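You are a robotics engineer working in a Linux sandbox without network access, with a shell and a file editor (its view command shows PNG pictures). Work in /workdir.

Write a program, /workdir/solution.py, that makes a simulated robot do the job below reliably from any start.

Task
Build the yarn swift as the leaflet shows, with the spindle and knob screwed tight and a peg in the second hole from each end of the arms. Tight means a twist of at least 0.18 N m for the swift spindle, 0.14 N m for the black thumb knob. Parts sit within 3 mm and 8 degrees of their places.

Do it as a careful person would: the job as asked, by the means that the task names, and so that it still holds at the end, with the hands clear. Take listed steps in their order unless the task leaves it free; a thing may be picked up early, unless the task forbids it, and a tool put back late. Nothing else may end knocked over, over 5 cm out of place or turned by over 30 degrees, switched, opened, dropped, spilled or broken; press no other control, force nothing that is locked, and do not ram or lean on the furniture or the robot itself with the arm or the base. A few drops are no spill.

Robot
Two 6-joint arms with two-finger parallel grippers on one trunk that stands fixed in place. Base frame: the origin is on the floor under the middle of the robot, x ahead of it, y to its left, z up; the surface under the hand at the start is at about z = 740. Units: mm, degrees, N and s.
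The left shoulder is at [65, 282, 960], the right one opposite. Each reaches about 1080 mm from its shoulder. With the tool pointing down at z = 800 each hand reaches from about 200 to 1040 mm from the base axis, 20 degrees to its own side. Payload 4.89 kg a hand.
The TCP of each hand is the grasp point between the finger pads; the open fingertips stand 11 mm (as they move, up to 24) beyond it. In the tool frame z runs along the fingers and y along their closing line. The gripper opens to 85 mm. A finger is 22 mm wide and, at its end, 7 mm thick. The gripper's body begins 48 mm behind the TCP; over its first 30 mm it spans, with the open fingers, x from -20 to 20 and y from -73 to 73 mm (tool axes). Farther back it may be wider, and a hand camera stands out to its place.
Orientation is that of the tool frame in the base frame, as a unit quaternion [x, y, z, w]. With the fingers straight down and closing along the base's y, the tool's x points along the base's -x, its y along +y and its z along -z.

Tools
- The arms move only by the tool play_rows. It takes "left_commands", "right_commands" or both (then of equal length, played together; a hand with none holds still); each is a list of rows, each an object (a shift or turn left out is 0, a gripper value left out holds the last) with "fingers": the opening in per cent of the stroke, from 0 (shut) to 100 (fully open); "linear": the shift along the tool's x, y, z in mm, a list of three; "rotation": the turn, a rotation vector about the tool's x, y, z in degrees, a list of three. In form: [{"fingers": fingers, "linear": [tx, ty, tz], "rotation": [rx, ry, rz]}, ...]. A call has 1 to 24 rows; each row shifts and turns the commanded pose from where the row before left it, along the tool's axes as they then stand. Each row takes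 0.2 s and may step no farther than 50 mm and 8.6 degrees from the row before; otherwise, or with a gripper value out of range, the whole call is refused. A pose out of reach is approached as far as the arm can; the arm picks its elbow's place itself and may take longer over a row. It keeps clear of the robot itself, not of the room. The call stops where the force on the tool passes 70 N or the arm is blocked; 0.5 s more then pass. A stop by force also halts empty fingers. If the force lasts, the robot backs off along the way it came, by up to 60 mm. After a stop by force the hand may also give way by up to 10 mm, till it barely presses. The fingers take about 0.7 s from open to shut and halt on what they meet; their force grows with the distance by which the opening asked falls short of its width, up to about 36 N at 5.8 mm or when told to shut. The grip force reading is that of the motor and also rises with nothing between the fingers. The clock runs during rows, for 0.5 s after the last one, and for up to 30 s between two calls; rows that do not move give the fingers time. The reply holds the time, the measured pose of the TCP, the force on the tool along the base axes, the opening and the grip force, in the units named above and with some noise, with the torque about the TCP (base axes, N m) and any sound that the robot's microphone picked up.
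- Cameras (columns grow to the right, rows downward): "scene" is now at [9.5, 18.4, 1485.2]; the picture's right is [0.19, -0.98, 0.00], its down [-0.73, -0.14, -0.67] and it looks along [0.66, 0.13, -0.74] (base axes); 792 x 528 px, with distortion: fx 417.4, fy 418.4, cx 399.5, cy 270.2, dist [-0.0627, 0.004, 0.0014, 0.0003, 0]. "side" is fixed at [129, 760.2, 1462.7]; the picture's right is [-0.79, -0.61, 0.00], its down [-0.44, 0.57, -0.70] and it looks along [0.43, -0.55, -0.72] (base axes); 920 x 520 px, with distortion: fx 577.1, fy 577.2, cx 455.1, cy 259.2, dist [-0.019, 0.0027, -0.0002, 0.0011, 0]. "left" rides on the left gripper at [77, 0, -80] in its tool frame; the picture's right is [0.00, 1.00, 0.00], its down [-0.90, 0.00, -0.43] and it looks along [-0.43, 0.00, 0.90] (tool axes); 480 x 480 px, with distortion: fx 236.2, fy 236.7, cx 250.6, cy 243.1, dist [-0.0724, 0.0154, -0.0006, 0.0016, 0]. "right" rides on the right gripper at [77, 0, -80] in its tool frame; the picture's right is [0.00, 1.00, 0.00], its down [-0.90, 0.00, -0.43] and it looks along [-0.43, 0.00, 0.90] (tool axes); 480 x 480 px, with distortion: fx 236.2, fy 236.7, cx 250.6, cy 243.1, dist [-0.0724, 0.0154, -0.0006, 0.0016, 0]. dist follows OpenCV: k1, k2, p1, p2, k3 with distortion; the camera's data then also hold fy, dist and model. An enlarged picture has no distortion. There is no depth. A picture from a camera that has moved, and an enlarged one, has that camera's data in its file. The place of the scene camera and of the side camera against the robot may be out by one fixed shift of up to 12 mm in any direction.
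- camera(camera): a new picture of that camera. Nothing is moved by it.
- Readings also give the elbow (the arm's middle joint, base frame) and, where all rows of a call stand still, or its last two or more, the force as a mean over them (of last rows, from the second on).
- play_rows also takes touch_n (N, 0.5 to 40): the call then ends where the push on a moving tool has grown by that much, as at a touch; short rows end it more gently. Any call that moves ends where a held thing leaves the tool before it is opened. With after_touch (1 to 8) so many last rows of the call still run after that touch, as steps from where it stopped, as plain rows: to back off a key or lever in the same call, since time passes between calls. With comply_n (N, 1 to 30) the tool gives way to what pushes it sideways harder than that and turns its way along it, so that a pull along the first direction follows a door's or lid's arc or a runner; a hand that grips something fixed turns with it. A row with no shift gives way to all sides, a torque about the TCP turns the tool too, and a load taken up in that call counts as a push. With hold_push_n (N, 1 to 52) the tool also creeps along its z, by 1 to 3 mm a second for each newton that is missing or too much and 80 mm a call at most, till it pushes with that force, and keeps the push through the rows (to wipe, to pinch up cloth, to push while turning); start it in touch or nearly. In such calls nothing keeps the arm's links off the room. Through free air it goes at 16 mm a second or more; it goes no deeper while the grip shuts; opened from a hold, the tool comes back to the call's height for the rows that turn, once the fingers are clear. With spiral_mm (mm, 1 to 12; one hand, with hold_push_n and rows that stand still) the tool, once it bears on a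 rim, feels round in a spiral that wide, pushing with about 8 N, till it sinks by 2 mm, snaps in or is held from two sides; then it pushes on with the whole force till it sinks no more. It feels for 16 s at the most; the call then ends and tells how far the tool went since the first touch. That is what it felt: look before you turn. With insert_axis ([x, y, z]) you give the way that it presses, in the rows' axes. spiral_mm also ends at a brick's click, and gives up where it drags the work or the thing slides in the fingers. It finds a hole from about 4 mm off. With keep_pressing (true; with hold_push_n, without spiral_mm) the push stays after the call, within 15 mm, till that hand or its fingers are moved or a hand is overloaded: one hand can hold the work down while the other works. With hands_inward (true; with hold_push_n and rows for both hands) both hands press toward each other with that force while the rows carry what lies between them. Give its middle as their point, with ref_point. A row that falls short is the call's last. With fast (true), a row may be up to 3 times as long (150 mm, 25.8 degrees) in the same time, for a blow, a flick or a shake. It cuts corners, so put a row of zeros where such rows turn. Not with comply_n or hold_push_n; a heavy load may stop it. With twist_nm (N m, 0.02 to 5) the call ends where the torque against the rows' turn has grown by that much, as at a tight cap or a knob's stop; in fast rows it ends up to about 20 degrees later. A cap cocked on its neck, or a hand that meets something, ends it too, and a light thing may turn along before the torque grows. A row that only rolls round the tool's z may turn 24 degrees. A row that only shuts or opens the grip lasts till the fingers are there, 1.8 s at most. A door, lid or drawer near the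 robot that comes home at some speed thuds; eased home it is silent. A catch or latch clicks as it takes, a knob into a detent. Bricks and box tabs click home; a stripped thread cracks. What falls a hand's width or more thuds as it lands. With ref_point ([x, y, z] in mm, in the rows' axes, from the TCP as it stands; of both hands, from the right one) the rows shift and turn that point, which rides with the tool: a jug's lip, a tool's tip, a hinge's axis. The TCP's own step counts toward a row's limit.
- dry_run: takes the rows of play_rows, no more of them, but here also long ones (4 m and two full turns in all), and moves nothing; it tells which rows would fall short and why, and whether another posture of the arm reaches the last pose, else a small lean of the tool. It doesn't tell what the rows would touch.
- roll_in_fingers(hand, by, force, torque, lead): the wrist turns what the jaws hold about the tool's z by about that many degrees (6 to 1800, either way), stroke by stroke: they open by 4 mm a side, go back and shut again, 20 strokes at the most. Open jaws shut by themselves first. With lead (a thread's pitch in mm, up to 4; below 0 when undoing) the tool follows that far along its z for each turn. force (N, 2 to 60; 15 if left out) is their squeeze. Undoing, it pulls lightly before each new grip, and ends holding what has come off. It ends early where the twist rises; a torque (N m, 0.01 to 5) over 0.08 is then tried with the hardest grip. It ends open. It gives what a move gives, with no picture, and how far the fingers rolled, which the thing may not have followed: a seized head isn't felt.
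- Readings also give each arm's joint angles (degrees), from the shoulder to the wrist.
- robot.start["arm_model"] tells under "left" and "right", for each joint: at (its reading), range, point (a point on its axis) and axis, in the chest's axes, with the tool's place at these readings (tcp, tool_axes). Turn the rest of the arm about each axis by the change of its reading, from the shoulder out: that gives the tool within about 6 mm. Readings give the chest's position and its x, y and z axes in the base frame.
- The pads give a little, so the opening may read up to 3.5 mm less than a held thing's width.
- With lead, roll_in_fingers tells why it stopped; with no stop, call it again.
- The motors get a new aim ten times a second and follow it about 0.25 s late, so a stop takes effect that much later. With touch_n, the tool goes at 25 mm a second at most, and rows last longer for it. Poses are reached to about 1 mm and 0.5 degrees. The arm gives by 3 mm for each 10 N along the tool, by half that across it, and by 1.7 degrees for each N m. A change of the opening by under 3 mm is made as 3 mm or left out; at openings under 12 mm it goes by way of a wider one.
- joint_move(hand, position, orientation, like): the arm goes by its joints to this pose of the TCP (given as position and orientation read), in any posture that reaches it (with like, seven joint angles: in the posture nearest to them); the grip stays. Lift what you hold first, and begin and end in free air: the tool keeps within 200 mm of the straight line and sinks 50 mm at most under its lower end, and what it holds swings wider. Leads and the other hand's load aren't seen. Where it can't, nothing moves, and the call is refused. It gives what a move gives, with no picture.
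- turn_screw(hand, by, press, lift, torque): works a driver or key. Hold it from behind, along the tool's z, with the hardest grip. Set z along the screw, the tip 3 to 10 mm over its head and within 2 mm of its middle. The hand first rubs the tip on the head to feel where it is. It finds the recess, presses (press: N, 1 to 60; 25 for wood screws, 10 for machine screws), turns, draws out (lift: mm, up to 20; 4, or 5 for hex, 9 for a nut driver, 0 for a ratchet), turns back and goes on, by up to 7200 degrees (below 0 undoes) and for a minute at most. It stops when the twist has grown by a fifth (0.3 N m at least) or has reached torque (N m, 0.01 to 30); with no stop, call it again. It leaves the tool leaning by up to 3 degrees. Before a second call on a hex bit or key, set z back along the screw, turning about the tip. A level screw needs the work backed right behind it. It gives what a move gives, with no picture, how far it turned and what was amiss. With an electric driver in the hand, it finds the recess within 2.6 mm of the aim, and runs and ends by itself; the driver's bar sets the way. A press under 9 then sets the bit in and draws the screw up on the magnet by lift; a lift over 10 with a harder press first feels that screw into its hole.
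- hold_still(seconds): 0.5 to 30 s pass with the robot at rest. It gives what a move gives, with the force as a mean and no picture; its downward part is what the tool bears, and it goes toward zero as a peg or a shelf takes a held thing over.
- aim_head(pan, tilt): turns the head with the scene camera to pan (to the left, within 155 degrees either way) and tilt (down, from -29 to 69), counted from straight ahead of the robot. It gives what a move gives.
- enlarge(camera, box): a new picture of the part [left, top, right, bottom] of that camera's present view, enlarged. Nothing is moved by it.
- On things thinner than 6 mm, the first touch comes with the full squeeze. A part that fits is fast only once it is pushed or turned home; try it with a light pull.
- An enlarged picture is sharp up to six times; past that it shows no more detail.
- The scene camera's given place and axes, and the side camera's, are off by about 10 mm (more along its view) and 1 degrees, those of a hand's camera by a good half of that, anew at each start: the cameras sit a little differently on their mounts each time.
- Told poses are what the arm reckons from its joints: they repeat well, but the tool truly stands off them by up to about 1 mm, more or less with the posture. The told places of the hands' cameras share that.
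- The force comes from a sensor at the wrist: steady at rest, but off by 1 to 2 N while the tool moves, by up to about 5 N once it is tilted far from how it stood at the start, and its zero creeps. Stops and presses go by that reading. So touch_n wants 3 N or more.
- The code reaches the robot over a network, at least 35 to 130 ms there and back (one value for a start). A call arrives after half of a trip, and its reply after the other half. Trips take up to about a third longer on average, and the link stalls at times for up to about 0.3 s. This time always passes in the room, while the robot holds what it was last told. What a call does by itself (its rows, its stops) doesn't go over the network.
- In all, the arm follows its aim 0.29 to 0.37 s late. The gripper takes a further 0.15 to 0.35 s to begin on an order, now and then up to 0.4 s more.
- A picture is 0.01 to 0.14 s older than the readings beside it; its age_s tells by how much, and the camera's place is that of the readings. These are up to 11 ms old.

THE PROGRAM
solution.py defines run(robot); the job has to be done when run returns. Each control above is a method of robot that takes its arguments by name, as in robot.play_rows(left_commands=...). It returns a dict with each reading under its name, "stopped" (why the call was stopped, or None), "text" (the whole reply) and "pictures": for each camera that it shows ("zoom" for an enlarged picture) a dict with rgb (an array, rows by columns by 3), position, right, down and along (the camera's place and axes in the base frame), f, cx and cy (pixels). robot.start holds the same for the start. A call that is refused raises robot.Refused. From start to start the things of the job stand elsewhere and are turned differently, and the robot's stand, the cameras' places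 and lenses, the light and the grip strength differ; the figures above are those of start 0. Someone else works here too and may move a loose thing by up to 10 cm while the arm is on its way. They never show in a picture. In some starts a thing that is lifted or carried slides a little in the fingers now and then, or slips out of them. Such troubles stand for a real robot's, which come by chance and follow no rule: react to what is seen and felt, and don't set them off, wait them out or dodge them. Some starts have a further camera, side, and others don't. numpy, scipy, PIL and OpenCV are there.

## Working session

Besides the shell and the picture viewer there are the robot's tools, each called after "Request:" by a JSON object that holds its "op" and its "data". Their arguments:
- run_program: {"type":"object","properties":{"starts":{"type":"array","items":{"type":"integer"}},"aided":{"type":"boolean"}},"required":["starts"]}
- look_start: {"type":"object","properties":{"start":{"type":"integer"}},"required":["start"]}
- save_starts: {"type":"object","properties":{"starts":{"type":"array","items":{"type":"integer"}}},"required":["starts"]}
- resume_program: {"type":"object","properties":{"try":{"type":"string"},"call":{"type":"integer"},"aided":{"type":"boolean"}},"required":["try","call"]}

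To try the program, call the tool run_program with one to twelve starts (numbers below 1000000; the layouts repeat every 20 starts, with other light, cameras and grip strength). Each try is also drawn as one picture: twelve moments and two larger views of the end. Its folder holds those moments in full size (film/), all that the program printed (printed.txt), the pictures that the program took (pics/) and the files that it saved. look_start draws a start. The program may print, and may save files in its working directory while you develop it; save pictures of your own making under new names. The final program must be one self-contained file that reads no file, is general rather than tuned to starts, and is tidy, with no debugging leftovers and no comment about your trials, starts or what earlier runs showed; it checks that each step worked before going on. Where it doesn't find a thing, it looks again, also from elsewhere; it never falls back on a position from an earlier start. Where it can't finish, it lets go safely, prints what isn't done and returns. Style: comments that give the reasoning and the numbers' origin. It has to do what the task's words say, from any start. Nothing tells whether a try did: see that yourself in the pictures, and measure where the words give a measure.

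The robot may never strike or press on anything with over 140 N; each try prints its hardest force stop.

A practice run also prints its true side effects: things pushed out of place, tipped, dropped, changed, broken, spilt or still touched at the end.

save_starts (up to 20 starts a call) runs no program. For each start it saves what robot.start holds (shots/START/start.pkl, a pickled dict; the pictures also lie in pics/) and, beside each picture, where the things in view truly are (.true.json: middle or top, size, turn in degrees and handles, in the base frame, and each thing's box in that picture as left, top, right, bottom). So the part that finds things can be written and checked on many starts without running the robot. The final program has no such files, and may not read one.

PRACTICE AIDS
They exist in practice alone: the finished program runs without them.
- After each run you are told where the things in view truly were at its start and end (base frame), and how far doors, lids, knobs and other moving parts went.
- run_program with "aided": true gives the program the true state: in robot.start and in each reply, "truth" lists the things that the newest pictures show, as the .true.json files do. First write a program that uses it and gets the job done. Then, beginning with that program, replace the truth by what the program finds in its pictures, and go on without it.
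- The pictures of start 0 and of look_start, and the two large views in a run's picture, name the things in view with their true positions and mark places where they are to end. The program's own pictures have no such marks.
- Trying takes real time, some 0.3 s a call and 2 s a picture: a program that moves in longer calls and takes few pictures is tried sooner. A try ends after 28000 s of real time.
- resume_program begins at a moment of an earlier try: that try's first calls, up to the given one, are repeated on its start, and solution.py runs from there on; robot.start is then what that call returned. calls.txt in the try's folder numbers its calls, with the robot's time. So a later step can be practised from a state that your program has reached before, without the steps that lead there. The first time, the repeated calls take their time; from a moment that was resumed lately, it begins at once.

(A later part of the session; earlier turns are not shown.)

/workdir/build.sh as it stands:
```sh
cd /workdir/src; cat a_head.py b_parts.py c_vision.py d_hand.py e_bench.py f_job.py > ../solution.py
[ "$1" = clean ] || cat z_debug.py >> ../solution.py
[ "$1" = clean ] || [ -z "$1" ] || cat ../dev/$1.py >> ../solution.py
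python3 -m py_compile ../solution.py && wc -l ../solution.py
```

Request:
{"op": "resume_program", "data": {"try": "023_start4", "call": 887, "aided": true}}

```text
start 4: the program ran to its end; ended at 1808 s after 379 calls; force stops 0; side effects: none; picture: runs/056_start4/film.png
truly, at the start (base frame, mm): notched swift foot middle [577.0, 71.0, 752.0], turned -180.0 degrees; swift cross foot middle [508.0, 221.0, 758.0], turned -15.0 degrees; wooden spacer middle [471.0, -400.0, 757.0], turned 170.0 degrees; nylon bearing ring middle [390.0, -301.0, 750.0], turned 23.0 degrees; brass washer middle [517.0, -267.0, 750.0], turned 63.0 degrees; pale swift arm middle [549.0, 375.0, 755.0], turned -15.0 degrees; dark swift arm middle [529.0, 298.0, 755.0], turned -15.0 degrees; yarn peg middle [651.0, -277.0, 800.0], turned -99.0 degrees; yarn peg middle [639.0, -351.0, 800.0], turned -99.0 degrees; yarn peg middle [626.0, -425.0, 800.0], turned -99.0 degrees; yarn peg middle [547.0, -412.0, 800.0], turned -99.0 degrees; swift spindle middle [572.0, -264.0, 801.0], turned -99.0 degrees; black thumb knob middle [389.0, -401.0, 756.0], turned -137.0 degrees; parts board middle [525.0, -332.0, 754.0], turned -99.0 degrees; leaflet middle [865.0, 72.0, 873.0], turned -83.0 degrees; parts board middle [529.0, 298.0, 743.0], turned -105.0 degrees
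truly, at the end (base frame, mm): notched swift foot middle [556.0, 20.0, 752.0], turned -149.0 degrees; swift cross foot middle [556.0, 20.0, 752.0], turned -58.0 degrees; wooden spacer middle [557.0, 20.0, 791.0], turned 159.0 degrees; nylon bearing ring middle [556.0, 20.0, 806.0], turned 3.0 degrees; brass washer middle [556.0, 20.0, 833.0], turned 40.0 degrees; pale swift arm middle [556.0, 20.0, 820.0], turned 13.0 degrees; dark swift arm middle [556.0, 20.0, 820.0], turned -78.0 degrees; yarn peg middle [681.0, 48.0, 866.0], turned -124.0 degrees; yarn peg middle [530.0, 146.0, 866.0], turned -123.0 degrees; yarn peg middle [431.0, -8.0, 866.0], turned -120.0 degrees; yarn peg middle [581.0, -106.0, 866.0], turned -122.0 degrees; swift spindle middle [556.0, 20.0, 796.0], turned -127.0 degrees; black thumb knob middle [556.0, 20.0, 849.0], turned -115.0 degrees; leaflet middle [865.0, 72.0, 873.0], turned -83.0 degrees; parts board middle [529.0, 298.0, 743.0], turned -105.0 degrees; parts board middle [525.0, -332.0, 754.0], turned -99.0 degrees
0 off [ 1.5 -0. ] -0.1 [(0, -105.0), (0, -102.0), (0, -101.0), (0, -102.0)] [-147.0, -114.0]
1 off [ 0.1 -0.2] -1.5 [(0, -95.0), (0, -92.0), (0, -91.0), (0, -91.0)] [-147.0, -114.0]
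2 off [-2.7  0.3] 0.6 [(0, -95.0), (0, -91.0), (0, -91.0), (0, -90.0)] [-147.0, -114.0]
3 off [ 0.1 -0. ] -0.6 [(0, -95.0), (0, -91.0), (0, -91.0), (0, -90.0)] [-147.0, -114.0]
4 off [-0.7 -0.1] -0.1 [(0, -95.0), (0, -91.0), (0, -91.0), (0, -90.0)] [-147.0, -114.0]
5 off [-1.1 -0.7] 1.9 [(0, -108.0), (0, -107.0), (0, -104.0), (0, -106.0)] [-147.0, -113.0]
6 off [-3.  -1.7] -0.1 [(0, -108.0), (0, -107.0), (0, -104.0), (0, -106.0)] [-147.0, -114.0]
7 off [-0.   0.5] 0.1 [(0, -126.0), (0, -125.0), (0, -122.0), (0, -125.0)] [-147.0, -114.0]
8 off [-1.9 -0.4] -0.1 [(0, -126.0), (0, -125.0), (0, -122.0), (0, -125.0)] [-147.0, -114.0]
9 off [1.4 0.5] -3.3 [(0, -99.0), (0, -95.0), (0, -95.0), (0, -95.0)] [-147.0, -114.0]
10 off [-0.3  0.4] 0.3 [(0, -99.0), (0, -95.0), (0, -95.0), (0, -95.0)] [-146.0, -113.0]
11 off [-0.3 -0.8] 1.5 [(0, -117.0), (0, -116.0), (0, -113.0), (0, -115.0)] [-146.0, -113.0]
12 off [0.5 1.3] -0.5 [(0, -117.0), (0, -116.0), (0, -113.0), (0, -116.0)] [-147.0, -114.0]
13 off [ 0.  -0.1] 0.5 [(0, -125.0), (0, -124.0), (0, -121.0), (0, -124.0)] [-147.0, -114.0]
14 off [-2.   0.1] -0.8 [(0, -126.0), (0, -125.0), (0, -122.0), (0, -124.0)] [-148.0, -114.0]
15 off [1.4 0.3] -3.4 [(0, -113.0), (0, -110.0), (0, -109.0), (0, -109.0)] [-148.0, -114.0]
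16 off [-0.8  2.2] -0.1 [(0, -113.0), (0, -110.0), (0, -109.0), (0, -109.0)] [-148.0, -114.0]
17 off [-0.1  0.4] -0.7 [(0, -80.0), (0, -77.0), (0, -76.0), (0, -76.0)] [-148.0, -114.0]
18 off [0.2 0.6] -0.0 [(0, -80.0), (0, -77.0), (0, -76.0), (0, -76.0)] [-148.0, -114.0]
19 off [-0.9 -0.7] 2.2 [(0, -125.0), (0, -124.0), (0, -121.0), (0, -123.0)] [-148.0, -114.0]
20 off [ 1.4 -0.4] 0.1 [(0, -125.0), (0, -124.0), (0, -121.0), (0, -123.0)] [-148.0, -114.0]
21 off [0.9 0.5] -3.3 [(0, -100.0), (0, -97.0), (0, -96.0), (0, -96.0)] [-148.0, -114.0]
22 off [-2.1 -0.4] -1.0 [(0, -101.0), (0, -98.0), (0, -97.0), (0, -97.0)] [-149.0, -115.0]
23 off [-1.1  0.4] 2.3 [(0, -124.0), (0, -123.0), (0, -120.0), (0, -122.0)] [-149.0, -115.0]
```

```bash
cd /workdir; sh build.sh; cp -r src src_v9
```

```text
2306 ../solution.py
```

Request:
{"op": "run_program", "data": {"starts": [172,173,174,175,176,177,178,179,180,181,182,183], "aided": true}}

```text
start 172: the program ran to its end; ended at 1169 s after 797 calls; force stops 0; side effects: none; picture: runs/057_start172/film.png
truly, at the start (base frame, mm): notched swift foot middle [698.0, 4.0, 752.0], turned -156.0 degrees; swift cross foot middle [678.0, 193.0, 758.0], turned 165.0 degrees; wooden spacer middle [572.0, -407.0, 757.0], turned 160.0 degrees; nylon bearing ring middle [633.0, -297.0, 750.0], turned -95.0 degrees; brass washer middle [547.0, -460.0, 750.0], turned 81.0 degrees; pale swift arm middle [688.0, 368.0, 755.0], turned -5.0 degrees; dark swift arm middle [682.0, 288.0, 755.0], turned -5.0 degrees; yarn peg middle [810.0, -275.0, 800.0], turned -90.0 degrees; yarn peg middle [810.0, -350.0, 800.0], turned -90.0 degrees; yarn peg middle [810.0, -425.0, 800.0], turned -90.0 degrees; yarn peg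 middle [730.0, -425.0, 800.0], turned -90.0 degrees; swift spindle middle [730.0, -275.0, 801.0], turned -90.0 degrees; black thumb knob middle [719.0, -479.0, 753.0], turned 35.0 degrees; parts board middle [695.0, -350.0, 754.0], turned -90.0 degrees; parts board middle [682.0, 288.0, 743.0], turned -95.0 degrees
truly, at the end (base frame, mm): notched swift foot middle [654.0, -38.0, 752.0], turned -136.0 degrees; swift cross foot middle [654.0, -38.0, 752.0], turned 134.0 degrees; wooden spacer middle [654.0, -38.0, 791.0], turned 154.0 degrees; nylon bearing ring middle [654.0, -38.0, 806.0], turned -98.0 degrees; brass washer middle [654.0, -38.0, 833.0], turned 79.0 degrees; pale swift arm middle [654.0, -38.0, 820.0], turned 42.0 degrees; dark swift arm middle [654.0, -38.0, 820.0], turned -46.0 degrees; yarn peg middle [749.0, 48.0, 866.0], turned -90.0 degrees; yarn peg middle [566.0, 55.0, 866.0], turned -90.0 degrees; yarn peg middle [743.0, -131.0, 866.0], turned -91.0 degrees; yarn peg middle [560.0, -125.0, 866.0], turned -90.0 degrees; swift spindle middle [654.0, -38.0, 796.0], turned -109.0 degrees; black thumb knob middle [654.0, -38.0, 849.0], turned -161.0 degrees; parts board middle [695.0, -350.0, 754.0], turned -90.0 degrees; parts board middle [682.0, 288.0, 743.0], turned -95.0 degrees
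462 the spindle is tight at 0.44 N m
917 the thumb knob is tight at 0.29 N m
1159 done: set the four pegs

start 173: the program ran to its end; ended at 1297 s after 777 calls; force stops 0; side effects: none; picture: runs/057_start173/film.png
truly, at the start (base frame, mm): notched swift foot middle [669.0, -61.0, 752.0], turned 96.0 degrees; swift cross foot middle [589.0, 188.0, 758.0], turned 11.0 degrees; wooden spacer middle [612.0, -389.0, 757.0], turned 164.0 degrees; nylon bearing ring middle [482.0, -320.0, 749.0], turned 122.0 degrees; brass washer middle [576.0, -217.0, 744.0], turned -102.0 degrees; pale swift arm middle [675.0, 423.0, 753.0], turned 2.0 degrees; dark swift arm middle [626.0, 291.0, 755.0], turned -2.0 degrees; yarn peg middle [760.0, -275.0, 800.0], turned -90.0 degrees; yarn peg middle [760.0, -350.0, 800.0], turned -90.0 degrees; yarn peg middle [760.0, -425.0, 800.0], turned -90.0 degrees; yarn peg middle [680.0, -425.0, 800.0], turned -90.0 degrees; swift spindle middle [680.0, -275.0, 801.0], turned -90.0 degrees; black thumb knob middle [538.0, -456.0, 756.0], turned 39.0 degrees; parts board middle [645.0, -350.0, 754.0], turned -90.0 degrees; parts board middle [626.0, 291.0, 743.0], turned -92.0 degrees
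truly, at the end (base frame, mm): notched swift foot middle [602.0, -35.0, 752.0], turned 133.0 degrees; swift cross foot middle [602.0, -35.0, 752.0], turned 43.0 degrees; wooden spacer middle [601.0, -34.0, 791.0], turned 161.0 degrees; nylon bearing ring middle [601.0, -34.0, 806.0], turned 119.0 degrees; brass washer middle [601.0, -35.0, 833.0], turned 168.0 degrees; pale swift arm middle [601.0, -35.0, 820.0], turned -47.0 degrees; dark swift arm middle [601.0, -35.0, 820.0], turned 43.0 degrees; yarn peg middle [695.0, 52.0, 866.0], turned -90.0 degrees; yarn peg middle [514.0, 59.0, 866.0], turned -90.0 degrees; yarn peg middle [689.0, -129.0, 866.0], turned -90.0 degrees; yarn peg middle [507.0, -123.0, 866.0], turned -91.0 degrees; swift spindle middle [602.0, -35.0, 796.0], turned -109.0 degrees; black thumb knob middle [602.0, -35.0, 849.0], turned 154.0 degrees; parts board middle [645.0, -350.0, 754.0], turned -90.0 degrees; parts board middle [626.0, 291.0, 743.0], turned -92.0 degrees
206 the cross foot stopped 10 mm short; trying again
221 the cross foot stopped 12 mm short; trying again
496 the spindle is tight at 0.57 N m
987 the thumb knob is tight at 0.38 N m
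1236 the peg catches in its hole; trying again
1285 done: set the four pegs

start 174: the program ran to its end; ended at 1323 s after 834 calls; force stops 0; side effects: none; picture: runs/057_start174/film.png
truly, at the start (base frame, mm): notched swift foot middle [563.0, 96.0, 752.0], turned -112.0 degrees; swift cross foot middle [599.0, 312.0, 758.0], turned 0.0 degrees; wooden spacer middle [476.0, -340.0, 757.0], turned -14.0 degrees; nylon bearing ring middle [554.0, -133.0, 750.0], turned 147.0 degrees; brass washer middle [423.0, -261.0, 744.0], turned 87.0 degrees; pale swift arm middle [598.0, 472.0, 755.0], turned 0.0 degrees; dark swift arm middle [598.0, 392.0, 755.0], turned 0.0 degrees; yarn peg middle [710.0, -175.0, 800.0], turned -90.0 degrees; yarn peg middle [710.0, -250.0, 800.0], turned -90.0 degrees; yarn peg middle [710.0, -325.0, 800.0], turned -90.0 degrees; yarn peg middle [630.0, -325.0, 800.0], turned -90.0 degrees; swift spindle middle [630.0, -175.0, 801.0], turned -90.0 degrees; black thumb knob middle [531.0, -343.0, 756.0], turned -82.0 degrees; parts board middle [595.0, -250.0, 754.0], turned -90.0 degrees; parts board middle [598.0, 392.0, 743.0], turned -90.0 degrees; leaflet middle [924.0, 175.0, 873.0], turned -82.0 degrees
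truly, at the end (base frame, mm): notched swift foot middle [550.0, 52.0, 752.0], turned -139.0 degrees; swift cross foot middle [550.0, 52.0, 752.0], turned -49.0 degrees; wooden spacer middle [550.0, 52.0, 791.0], turned -26.0 degrees; nylon bearing ring middle [550.0, 51.0, 806.0], turned 143.0 degrees; brass washer middle [550.0, 51.0, 833.0], turned 81.0 degrees; pale swift arm middle [550.0, 51.0, 820.0], turned 40.0 degrees; dark swift arm middle [550.0, 51.0, 820.0], turned -49.0 degrees; yarn peg middle [649.0, 133.0, 866.0], turned -71.0 degrees; yarn peg middle [466.0, 148.0, 866.0], turned -108.0 degrees; yarn peg middle [634.0, -45.0, 866.0], turned -90.0 degrees; yarn peg middle [451.0, -31.0, 866.0], turned -104.0 degrees; swift spindle middle [550.0, 52.0, 796.0], turned -111.0 degrees; black thumb knob middle [550.0, 52.0, 849.0], turned 30.0 degrees; parts board middle [598.0, 392.0, 743.0], turned -90.0 degrees; parts board middle [595.0, -250.0, 754.0], turned -90.0 degrees
71 the notched foot is no longer where it was seen; starting this step again
448 the spindle is tight at 0.47 N m
633 the dark arm slipped out of the fingers; starting this step again
644 the dark arm is not in its place
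674 the dark arm slipped out of the fingers; starting this step again
706 the dark arm slipped out of the fingers; starting this step again
1033 the thumb knob is tight at 0.43 N m
1311 done: set the four pegs

start 175: the program ran to its end; ended at 1264 s after 865 calls; force stops 0; side effects: none; picture: runs/057_start175/film.png
truly, at the start (base frame, mm): notched swift foot middle [661.0, 120.0, 752.0], turned -70.0 degrees; swift cross foot middle [615.0, 350.0, 758.0], turned -10.0 degrees; wooden spacer middle [481.0, -191.0, 756.0], turned 11.0 degrees; nylon bearing ring middle [611.0, -70.0, 748.0], turned 157.0 degrees; brass washer middle [514.0, -125.0, 750.0], turned 102.0 degrees; pale swift arm middle [644.0, 508.0, 755.0], turned -10.0 degrees; dark swift arm middle [630.0, 429.0, 755.0], turned -10.0 degrees; yarn peg middle [760.0, -125.0, 800.0], turned -90.0 degrees; yarn peg middle [760.0, -200.0, 800.0], turned -90.0 degrees; yarn peg middle [760.0, -275.0, 800.0], turned -90.0 degrees; yarn peg middle [680.0, -275.0, 800.0], turned -90.0 degrees; swift spindle middle [680.0, -125.0, 801.0], turned -90.0 degrees; black thumb knob middle [589.0, -267.0, 756.0], turned -169.0 degrees; parts board middle [645.0, -200.0, 754.0], turned -90.0 degrees; parts board middle [630.0, 429.0, 743.0], turned -100.0 degrees
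truly, at the end (base frame, mm): notched swift foot middle [605.0, 100.0, 752.0], turned -46.0 degrees; swift cross foot middle [605.0, 100.0, 752.0], turned 44.0 degrees; wooden spacer middle [605.0, 100.0, 791.0], turned 8.0 degrees; nylon bearing ring middle [605.0, 101.0, 806.0], turned -176.0 degrees; brass washer middle [605.0, 100.0, 833.0], turned 100.0 degrees; pale swift arm middle [604.0, 101.0, 820.0], turned -48.0 degrees; dark swift arm middle [604.0, 101.0, 820.0], turned 42.0 degrees; yarn peg middle [700.0, 186.0, 866.0], turned -47.0 degrees; yarn peg middle [519.0, 196.0, 866.0], turned -89.0 degrees; yarn peg middle [690.0, 5.0, 866.0], turned -90.0 degrees; yarn peg middle [509.0, 15.0, 866.0], turned -90.0 degrees; swift spindle middle [605.0, 100.0, 796.0], turned -104.0 degrees; black thumb knob middle [605.0, 100.0, 849.0], turned -53.0 degrees; parts board middle [630.0, 429.0, 743.0], turned -100.0 degrees; parts board middle [645.0, -200.0, 754.0], turned -90.0 degrees
186 the cross foot stopped 10 mm short; trying again
479 the spindle is not tight yet
583 the spindle is tight at 0.32 N m
1026 the thumb knob is tight at 0.28 N m
1253 done: set the four pegs

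start 176: the program ran to its end; ended at 1410 s after 887 calls; force stops 0; side effects: none; picture: runs/057_start176/film.png
truly, at the start (base frame, mm): notched swift foot middle [596.0, 218.0, 752.0], turned 178.0 degrees; swift cross foot middle [605.0, 308.0, 758.0], turned 3.0 degrees; wooden spacer middle [446.0, -277.0, 757.0], turned 33.0 degrees; nylon bearing ring middle [630.0, -118.0, 748.0], turned -159.0 degrees; brass washer middle [694.0, -383.0, 744.0], turned 109.0 degrees; pale swift arm middle [597.0, 468.0, 755.0], turned 3.0 degrees; dark swift arm middle [601.0, 388.0, 755.0], turned 3.0 degrees; yarn peg middle [710.0, -175.0, 800.0], turned -90.0 degrees; yarn peg middle [710.0, -250.0, 800.0], turned -90.0 degrees; yarn peg middle [710.0, -325.0, 800.0], turned -90.0 degrees; yarn peg middle [630.0, -325.0, 800.0], turned -90.0 degrees; swift spindle middle [630.0, -175.0, 801.0], turned -90.0 degrees; black thumb knob middle [467.0, -375.0, 754.0], turned 79.0 degrees; parts board middle [595.0, -250.0, 754.0], turned -90.0 degrees; parts board middle [601.0, 388.0, 743.0], turned -87.0 degrees; leaflet middle [918.0, 201.0, 873.0], turned -90.0 degrees
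truly, at the end (base frame, mm): notched swift foot middle [491.0, 50.0, 752.0], turned 130.0 degrees; swift cross foot middle [491.0, 50.0, 752.0], turned 41.0 degrees; wooden spacer middle [491.0, 51.0, 791.0], turned 26.0 degrees; nylon bearing ring middle [491.0, 51.0, 806.0], turned 154.0 degrees; brass washer middle [491.0, 51.0, 833.0], turned 120.0 degrees; pale swift arm middle [491.0, 51.0, 820.0], turned -53.0 degrees; dark swift arm middle [491.0, 51.0, 820.0], turned 37.0 degrees; yarn peg middle [593.0, 128.0, 866.0], turned -90.0 degrees; yarn peg middle [414.0, 153.0, 866.0], turned -102.0 degrees; yarn peg middle [568.0, -52.0, 866.0], turned -90.0 degrees; yarn peg middle [388.0, -27.0, 866.0], turned -90.0 degrees; swift spindle middle [491.0, 50.0, 796.0], turned -112.0 degrees; black thumb knob middle [491.0, 50.0, 849.0], turned 168.0 degrees; parts board middle [601.0, 388.0, 743.0], turned -87.0 degrees; parts board middle [595.0, -250.0, 754.0], turned -90.0 degrees
431 the spindle is tight at 0.54 N m
615 the dark arm slipped out of the fingers; starting this step again
722 the brass washer stopped 19 mm short; trying again
736 the brass washer stopped 18 mm short; trying again
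749 the brass washer stopped 20 mm short; trying again
766 the brass washer stopped 19 mm short; trying again
782 the brass washer stopped 20 mm short; trying again
789 the brass washer slipped out of the fingers; starting this step again
798 the brass washer is not in its place
1130 the thumb knob is tight at 0.43 N m
1351 the peg catches in its hole; trying again
1398 done: set the four pegs

start 177: the program ran to its end; ended at 1243 s after 823 calls; force stops 0; side effects: none; picture: runs/057_start177/film.png
truly, at the start (base frame, mm): notched swift foot middle [668.0, 5.0, 752.0], turned -11.0 degrees; swift cross foot middle [688.0, 284.0, 758.0], turned 2.0 degrees; wooden spacer middle [580.0, -236.0, 757.0], turned 90.0 degrees; nylon bearing ring middle [531.0, -143.0, 749.0], turned -13.0 degrees; brass washer middle [547.0, -300.0, 750.0], turned -59.0 degrees; pale swift arm middle [681.0, 444.0, 755.0], turned 2.0 degrees; dark swift arm middle [684.0, 364.0, 755.0], turned 2.0 degrees; yarn peg middle [810.0, -175.0, 800.0], turned -90.0 degrees; yarn peg middle [810.0, -250.0, 800.0], turned -90.0 degrees; yarn peg middle [810.0, -325.0, 800.0], turned -90.0 degrees; yarn peg middle [730.0, -325.0, 800.0], turned -90.0 degrees; swift spindle middle [730.0, -175.0, 801.0], turned -90.0 degrees; black thumb knob middle [668.0, -383.0, 753.0], turned 121.0 degrees; parts board middle [695.0, -250.0, 754.0], turned -90.0 degrees; parts board middle [684.0, 364.0, 743.0], turned -88.0 degrees
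truly, at the end (base frame, mm): notched swift foot middle [653.0, 56.0, 752.0], turned -47.0 degrees; swift cross foot middle [653.0, 56.0, 752.0], turned 43.0 degrees; wooden spacer middle [654.0, 56.0, 791.0], turned 88.0 degrees; nylon bearing ring middle [653.0, 56.0, 806.0], turned -13.0 degrees; brass washer middle [653.0, 56.0, 833.0], turned -60.0 degrees; pale swift arm middle [653.0, 56.0, 820.0], turned -47.0 degrees; dark swift arm middle [653.0, 56.0, 820.0], turned 43.0 degrees; yarn peg middle [747.0, 143.0, 866.0], turned -51.0 degrees; yarn peg middle [559.0, -31.0, 866.0], turned -90.0 degrees; yarn peg middle [740.0, -37.0, 866.0], turned -90.0 degrees; yarn peg middle [566.0, 150.0, 866.0], turned -89.0 degrees; swift spindle middle [653.0, 56.0, 796.0], turned -106.0 degrees; black thumb knob middle [653.0, 56.0, 849.0], turned -111.0 degrees; parts board middle [684.0, 364.0, 743.0], turned -88.0 degrees; parts board middle [695.0, -250.0, 754.0], turned -90.0 degrees
185 the cross foot stopped 21 mm short; trying again
199 the cross foot stopped 20 mm short; trying again
212 the cross foot stopped 9 mm short; trying again
226 the cross foot stopped 10 mm short; trying again
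242 the cross foot stopped 10 mm short; trying again
539 the spindle is tight at 0.46 N m
554 the spacer is no longer where it was seen; starting this step again
1006 the thumb knob is tight at 0.33 N m
1232 done: set the four pegs

start 178: the program ran to its end; ended at 1182 s after 769 calls; force stops 0; side effects: none; picture: runs/057_start178/film.png
truly, at the start (base frame, mm): notched swift foot middle [653.0, 14.0, 752.0], turned -163.0 degrees; swift cross foot middle [674.0, 309.0, 756.0], turned 4.0 degrees; wooden spacer middle [601.0, -159.0, 757.0], turned 170.0 degrees; nylon bearing ring middle [483.0, -230.0, 750.0], turned 34.0 degrees; brass washer middle [565.0, -251.0, 750.0], turned 173.0 degrees; pale swift arm middle [617.0, 513.0, 755.0], turned 9.0 degrees; dark swift arm middle [630.0, 434.0, 755.0], turned 9.0 degrees; yarn peg middle [760.0, -125.0, 800.0], turned -90.0 degrees; yarn peg middle [760.0, -200.0, 800.0], turned -90.0 degrees; yarn peg middle [760.0, -275.0, 800.0], turned -90.0 degrees; yarn peg middle [680.0, -275.0, 800.0], turned -90.0 degrees; swift spindle middle [680.0, -125.0, 801.0], turned -90.0 degrees; black thumb knob middle [605.0, -332.0, 753.0], turned -104.0 degrees; parts board middle [645.0, -200.0, 754.0], turned -90.0 degrees; leaflet middle [973.0, 214.0, 873.0], turned -83.0 degrees; parts board middle [630.0, 434.0, 743.0], turned -81.0 degrees
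truly, at the end (base frame, mm): notched swift foot middle [601.0, 104.0, 752.0], turned -137.0 degrees; swift cross foot middle [601.0, 104.0, 752.0], turned -46.0 degrees; wooden spacer middle [602.0, 105.0, 791.0], turned 156.0 degrees; nylon bearing ring middle [601.0, 104.0, 806.0], turned 30.0 degrees; brass washer middle [601.0, 104.0, 833.0], turned 173.0 degrees; pale swift arm middle [602.0, 104.0, 820.0], turned 42.0 degrees; dark swift arm middle [602.0, 104.0, 820.0], turned -47.0 degrees; yarn peg middle [697.0, 190.0, 866.0], turned -47.0 degrees; yarn peg middle [514.0, 198.0, 866.0], turned -90.0 degrees; yarn peg middle [689.0, 10.0, 866.0], turned -90.0 degrees; yarn peg middle [506.0, 18.0, 866.0], turned -90.0 degrees; swift spindle middle [601.0, 104.0, 796.0], turned 128.0 degrees; black thumb knob middle [601.0, 104.0, 849.0], turned 6.0 degrees; parts board middle [630.0, 434.0, 743.0], turned -81.0 degrees; parts board middle [645.0, -199.0, 754.0], turned -90.0 degrees
432 the spindle is tight at 0.48 N m
901 the thumb knob is tight at 0.37 N m
1171 done: set the four pegs

start 179: the program ran to its end; ended at 1299 s after 843 calls; force stops 0; side effects: none; picture: runs/057_start179/film.png
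truly, at the start (base frame, mm): notched swift foot middle [624.0, -12.0, 752.0], turned -178.0 degrees; swift cross foot middle [627.0, 363.0, 758.0], turned 0.0 degrees; wooden spacer middle [585.0, -242.0, 757.0], turned 38.0 degrees; nylon bearing ring middle [552.0, -169.0, 750.0], turned -79.0 degrees; brass washer middle [737.0, -332.0, 744.0], turned 6.0 degrees; pale swift arm middle [655.0, 561.0, 755.0], turned -4.0 degrees; dark swift arm middle [626.0, 443.0, 755.0], turned 0.0 degrees; yarn peg middle [760.0, -125.0, 800.0], turned -90.0 degrees; yarn peg middle [760.0, -200.0, 800.0], turned -90.0 degrees; yarn peg middle [760.0, -275.0, 800.0], turned -90.0 degrees; yarn peg middle [680.0, -275.0, 800.0], turned -90.0 degrees; swift spindle middle [680.0, -125.0, 801.0], turned -90.0 degrees; black thumb knob middle [479.0, -267.0, 754.0], turned 46.0 degrees; parts board middle [645.0, -200.0, 754.0], turned -90.0 degrees; parts board middle [626.0, 443.0, 743.0], turned -90.0 degrees
truly, at the end (base frame, mm): notched swift foot middle [598.0, 102.0, 752.0], turned -142.0 degrees; swift cross foot middle [598.0, 102.0, 752.0], turned -51.0 degrees; wooden spacer middle [599.0, 103.0, 791.0], turned 29.0 degrees; nylon bearing ring middle [598.0, 102.0, 806.0], turned -83.0 degrees; brass washer middle [598.0, 103.0, 833.0], turned 78.0 degrees; pale swift arm middle [598.0, 102.0, 820.0], turned 37.0 degrees; dark swift arm middle [598.0, 102.0, 820.0], turned -52.0 degrees; yarn peg middle [700.0, 180.0, 866.0], turned -47.0 degrees; yarn peg middle [519.0, 203.0, 866.0], turned -90.0 degrees; yarn peg middle [678.0, 2.0, 866.0], turned -91.0 degrees; yarn peg middle [495.0, 25.0, 866.0], turned -90.0 degrees; swift spindle middle [598.0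, 102.0, 796.0], turned -110.0 degrees; black thumb knob middle [598.0, 102.0, 849.0], turned 154.0 degrees; parts board middle [626.0, 443.0, 743.0], turned -90.0 degrees; parts board middle [645.0, -200.0, 754.0], turned -90.0 degrees
170 the cross foot is no longer where it was seen; starting this step again
455 the spindle is tight at 0.46 N m
939 the thumb knob is tight at 0.31 N m
1288 done: set the four pegs

start 180: the program ran to its end; ended at 1190 s after 751 calls; force stops 0; side effects: none; picture: runs/057_start180/film.png
truly, at the start (base frame, mm): notched swift foot middle [701.0, 132.0, 752.0], turned 50.0 degrees; swift cross foot middle [693.0, 348.0, 758.0], turned -2.0 degrees; wooden spacer middle [540.0, -159.0, 757.0], turned -29.0 degrees; nylon bearing ring middle [613.0, -129.0, 750.0], turned -13.0 degrees; brass washer middle [552.0, -313.0, 748.0], turned -84.0 degrees; pale swift arm middle [663.0, 550.0, 755.0], turned -25.0 degrees; dark swift arm middle [693.0, 401.0, 755.0], turned 179.0 degrees; yarn peg middle [803.0, -98.0, 800.0], turned -86.0 degrees; yarn peg middle [807.0, -173.0, 800.0], turned -86.0 degrees; yarn peg middle [812.0, -247.0, 800.0], turned -86.0 degrees; yarn peg middle [732.0, -252.0, 800.0], turned -86.0 degrees; swift spindle middle [723.0, -103.0, 801.0], turned -86.0 degrees; black thumb knob middle [541.0, -256.0, 756.0], turned 25.0 degrees; parts board middle [692.0, -180.0, 754.0], turned -86.0 degrees; parts board middle [695.0, 428.0, 743.0], turned -92.0 degrees
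truly, at the end (base frame, mm): notched swift foot middle [646.0, 122.0, 752.0], turned 32.0 degrees; swift cross foot middle [646.0, 122.0, 752.0], turned -57.0 degrees; wooden spacer middle [645.0, 122.0, 791.0], turned -34.0 degrees; nylon bearing ring middle [645.0, 122.0, 806.0], turned -14.0 degrees; brass washer middle [646.0, 122.0, 833.0], turned -24.0 degrees; pale swift arm middle [646.0, 122.0, 820.0], turned 31.0 degrees; dark swift arm middle [646.0, 122.0, 820.0], turned 123.0 degrees; yarn peg middle [755.0, 189.0, 866.0], turned -44.0 degrees; yarn peg middle [577.0, 230.0, 866.0], turned -86.0 degrees; yarn peg middle [715.0, 14.0, 866.0], turned -85.0 degrees; yarn peg middle [536.0, 55.0, 866.0], turned -86.0 degrees; swift spindle middle [646.0, 122.0, 796.0], turned -117.0 degrees; black thumb knob middle [646.0, 122.0, 849.0], turned 138.0 degrees; parts board middle [695.0, 428.0, 743.0], turned -92.0 degrees
437 the spindle is tight at 0.50 N m
922 the thumb knob is tight at 0.33 N m
1179 done: set the four pegs

start 181: the program ran to its end; ended at 1269 s after 861 calls; force stops 0; side effects: none; picture: runs/057_start181/film.png
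truly, at the start (base frame, mm): notched swift foot middle [605.0, 14.0, 752.0], turned 178.0 degrees; swift cross foot middle [600.0, 310.0, 757.0], turned 174.0 degrees; wooden spacer middle [548.0, -101.0, 757.0], turned -37.0 degrees; nylon bearing ring middle [432.0, -114.0, 750.0], turned -121.0 degrees; brass washer middle [519.0, -264.0, 750.0], turned 104.0 degrees; pale swift arm middle [603.0, 517.0, 755.0], turned -2.0 degrees; dark swift arm middle [600.0, 437.0, 755.0], turned -2.0 degrees; yarn peg middle [710.0, -124.0, 800.0], turned -89.0 degrees; yarn peg middle [710.0, -199.0, 800.0], turned -89.0 degrees; yarn peg middle [711.0, -274.0, 800.0], turned -89.0 degrees; yarn peg middle [631.0, -275.0, 800.0], turned -89.0 degrees; swift spindle middle [630.0, -125.0, 801.0], turned -89.0 degrees; black thumb knob middle [439.0, -289.0, 756.0], turned 107.0 degrees; parts board middle [595.0, -201.0, 754.0], turned -89.0 degrees; parts board middle [600.0, 437.0, 743.0], turned -92.0 degrees
truly, at the end (base frame, mm): notched swift foot middle [554.0, 101.0, 752.0], turned 129.0 degrees; swift cross foot middle [554.0, 101.0, 752.0], turned -140.0 degrees; wooden spacer middle [554.0, 102.0, 791.0], turned -43.0 degrees; nylon bearing ring middle [554.0, 101.0, 806.0], turned -124.0 degrees; brass washer middle [554.0, 101.0, 833.0], turned 101.0 degrees; pale swift arm middle [554.0, 101.0, 820.0], turned -50.0 degrees; dark swift arm middle [554.0, 101.0, 820.0], turned 40.0 degrees; yarn peg middle [653.0, 183.0, 866.0], turned -89.0 degrees; yarn peg middle [471.0, 199.0, 866.0], turned -89.0 degrees; yarn peg middle [637.0, 4.0, 866.0], turned -89.0 degrees; yarn peg middle [456.0, 20.0, 866.0], turned -77.0 degrees; swift spindle middle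 [554.0, 101.0, 796.0], turned -111.0 degrees; black thumb knob middle [554.0, 101.0, 849.0], turned -137.0 degrees; parts board middle [600.0, 437.0, 743.0], turned -92.0 degrees; parts board middle [595.0, -201.0, 754.0], turned -89.0 degrees
498 the spindle is tight at 0.45 N m
512 the spacer is no longer where it was seen; starting this step again
964 the thumb knob is tight at 0.35 N m
1258 done: set the four pegs

start 182: the program ran to its end; ended at 1847 s after 1174 calls; force stops 0; side effects: none; picture: runs/057_start182/film.png
truly, at the start (base frame, mm): notched swift foot middle [676.0, 159.0, 752.0], turned -84.0 degrees; swift cross foot middle [616.0, 430.0, 758.0], turned -8.0 degrees; wooden spacer middle [613.0, -92.0, 757.0], turned -7.0 degrees; nylon bearing ring middle [498.0, -193.0, 750.0], turned -27.0 degrees; brass washer middle [499.0, -87.0, 750.0], turned -78.0 degrees; pale swift arm middle [638.0, 588.0, 755.0], turned -8.0 degrees; dark swift arm middle [627.0, 509.0, 755.0], turned -8.0 degrees; yarn peg middle [746.0, -54.0, 800.0], turned -83.0 degrees; yarn peg middle [756.0, -128.0, 800.0], turned -83.0 degrees; yarn peg middle [765.0, -202.0, 800.0], turned -83.0 degrees; yarn peg middle [685.0, -212.0, 800.0], turned -83.0 degrees; swift spindle middle [667.0, -63.0, 801.0], turned -83.0 degrees; black thumb knob middle [520.0, -285.0, 754.0], turned -168.0 degrees; parts board middle [641.0, -142.0, 754.0], turned -83.0 degrees; parts board middle [627.0, 509.0, 743.0], turned -98.0 degrees
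truly, at the end (base frame, mm): notched swift foot middle [556.0, 224.0, 752.0], turned -43.0 degrees; swift cross foot middle [556.0, 224.0, 752.0], turned 47.0 degrees; wooden spacer middle [556.0, 224.0, 791.0], turned -10.0 degrees; nylon bearing ring middle [556.0, 224.0, 806.0], turned -25.0 degrees; brass washer middle [556.0, 224.0, 833.0], turned -88.0 degrees; pale swift arm middle [556.0, 224.0, 820.0], turned -44.0 degrees; dark swift arm middle [556.0, 224.0, 820.0], turned 45.0 degrees; yarn peg middle [463.0, 313.0, 866.0], turned -165.0 degrees; yarn peg middle [646.0, 315.0, 866.0], turned 92.0 degrees; yarn peg middle [648.0, 135.0, 866.0], turned -73.0 degrees; yarn peg middle [466.0, 133.0, 866.0], turned -77.0 degrees; swift spindle middle [556.0, 224.0, 796.0], turned -89.0 degrees; black thumb knob middle [556.0, 224.0, 849.0], turned -58.0 degrees; parts board middle [627.0, 509.0, 743.0], turned -98.0 degrees
507 the spindle is tight at 0.32 N m
986 the thumb knob is tight at 0.25 N m
1162 the peg catches in its hole; trying again
1285 a peg has come out of its hole
1292 a peg has come out of its hole
1547 the peg is no longer where it was seen; starting this step again
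1730 the peg is no longer where it was seen; starting this step again
1836 done: set the four pegs

start 183: the program ran to its end; ended at 1213 s after 821 calls; force stops 0; side effects: none; picture: runs/057_start183/film.png
truly, at the start (base frame, mm): notched swift foot middle [565.0, 173.0, 752.0], turned -32.0 degrees; swift cross foot middle [531.0, 414.0, 758.0], turned 3.0 degrees; wooden spacer middle [509.0, -174.0, 757.0], turned 109.0 degrees; nylon bearing ring middle [382.0, -31.0, 750.0], turned -104.0 degrees; brass washer middle [399.0, -214.0, 750.0], turned -159.0 degrees; pale swift arm middle [524.0, 574.0, 755.0], turned 3.0 degrees; dark swift arm middle [528.0, 494.0, 755.0], turned 3.0 degrees; yarn peg middle [653.0, -41.0, 800.0], turned -86.0 degrees; yarn peg middle [658.0, -115.0, 800.0], turned -86.0 degrees; yarn peg middle [664.0, -190.0, 800.0], turned -86.0 degrees; yarn peg middle [584.0, -196.0, 800.0], turned -86.0 degrees; swift spindle middle [573.0, -47.0, 801.0], turned -86.0 degrees; black thumb knob middle [433.0, -292.0, 750.0], turned -13.0 degrees; leaflet middle [869.0, 239.0, 873.0], turned -89.0 degrees; parts board middle [544.0, -124.0, 754.0], turned -86.0 degrees; parts board middle [528.0, 494.0, 743.0], turned -87.0 degrees
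truly, at the end (base frame, mm): notched swift foot middle [503.0, 182.0, 752.0], turned -53.0 degrees; swift cross foot middle [503.0, 182.0, 752.0], turned 37.0 degrees; wooden spacer middle [503.0, 182.0, 791.0], turned 107.0 degrees; nylon bearing ring middle [503.0, 182.0, 806.0], turned -106.0 degrees; brass washer middle [503.0, 182.0, 833.0], turned -161.0 degrees; pale swift arm middle [504.0, 182.0, 820.0], turned -54.0 degrees; dark swift arm middle [503.0, 182.0, 820.0], turned 36.0 degrees; yarn peg middle [607.0, 257.0, 866.0], turned -84.0 degrees; yarn peg middle [428.0, 285.0, 866.0], turned -83.0 degrees; yarn peg middle [579.0, 78.0, 866.0], turned -84.0 degrees; yarn peg middle [400.0, 107.0, 866.0], turned -85.0 degrees; swift spindle middle [503.0, 182.0, 796.0], turned -111.0 degrees; black thumb knob middle [503.0, 182.0, 849.0], turned 105.0 degrees; parts board middle [528.0, 494.0, 743.0], turned -87.0 degrees
161 the cross foot is no longer where it was seen; starting this step again
488 the spindle is tight at 0.34 N m
972 the thumb knob is tight at 0.28 N m
1202 done: set the four pegs
```

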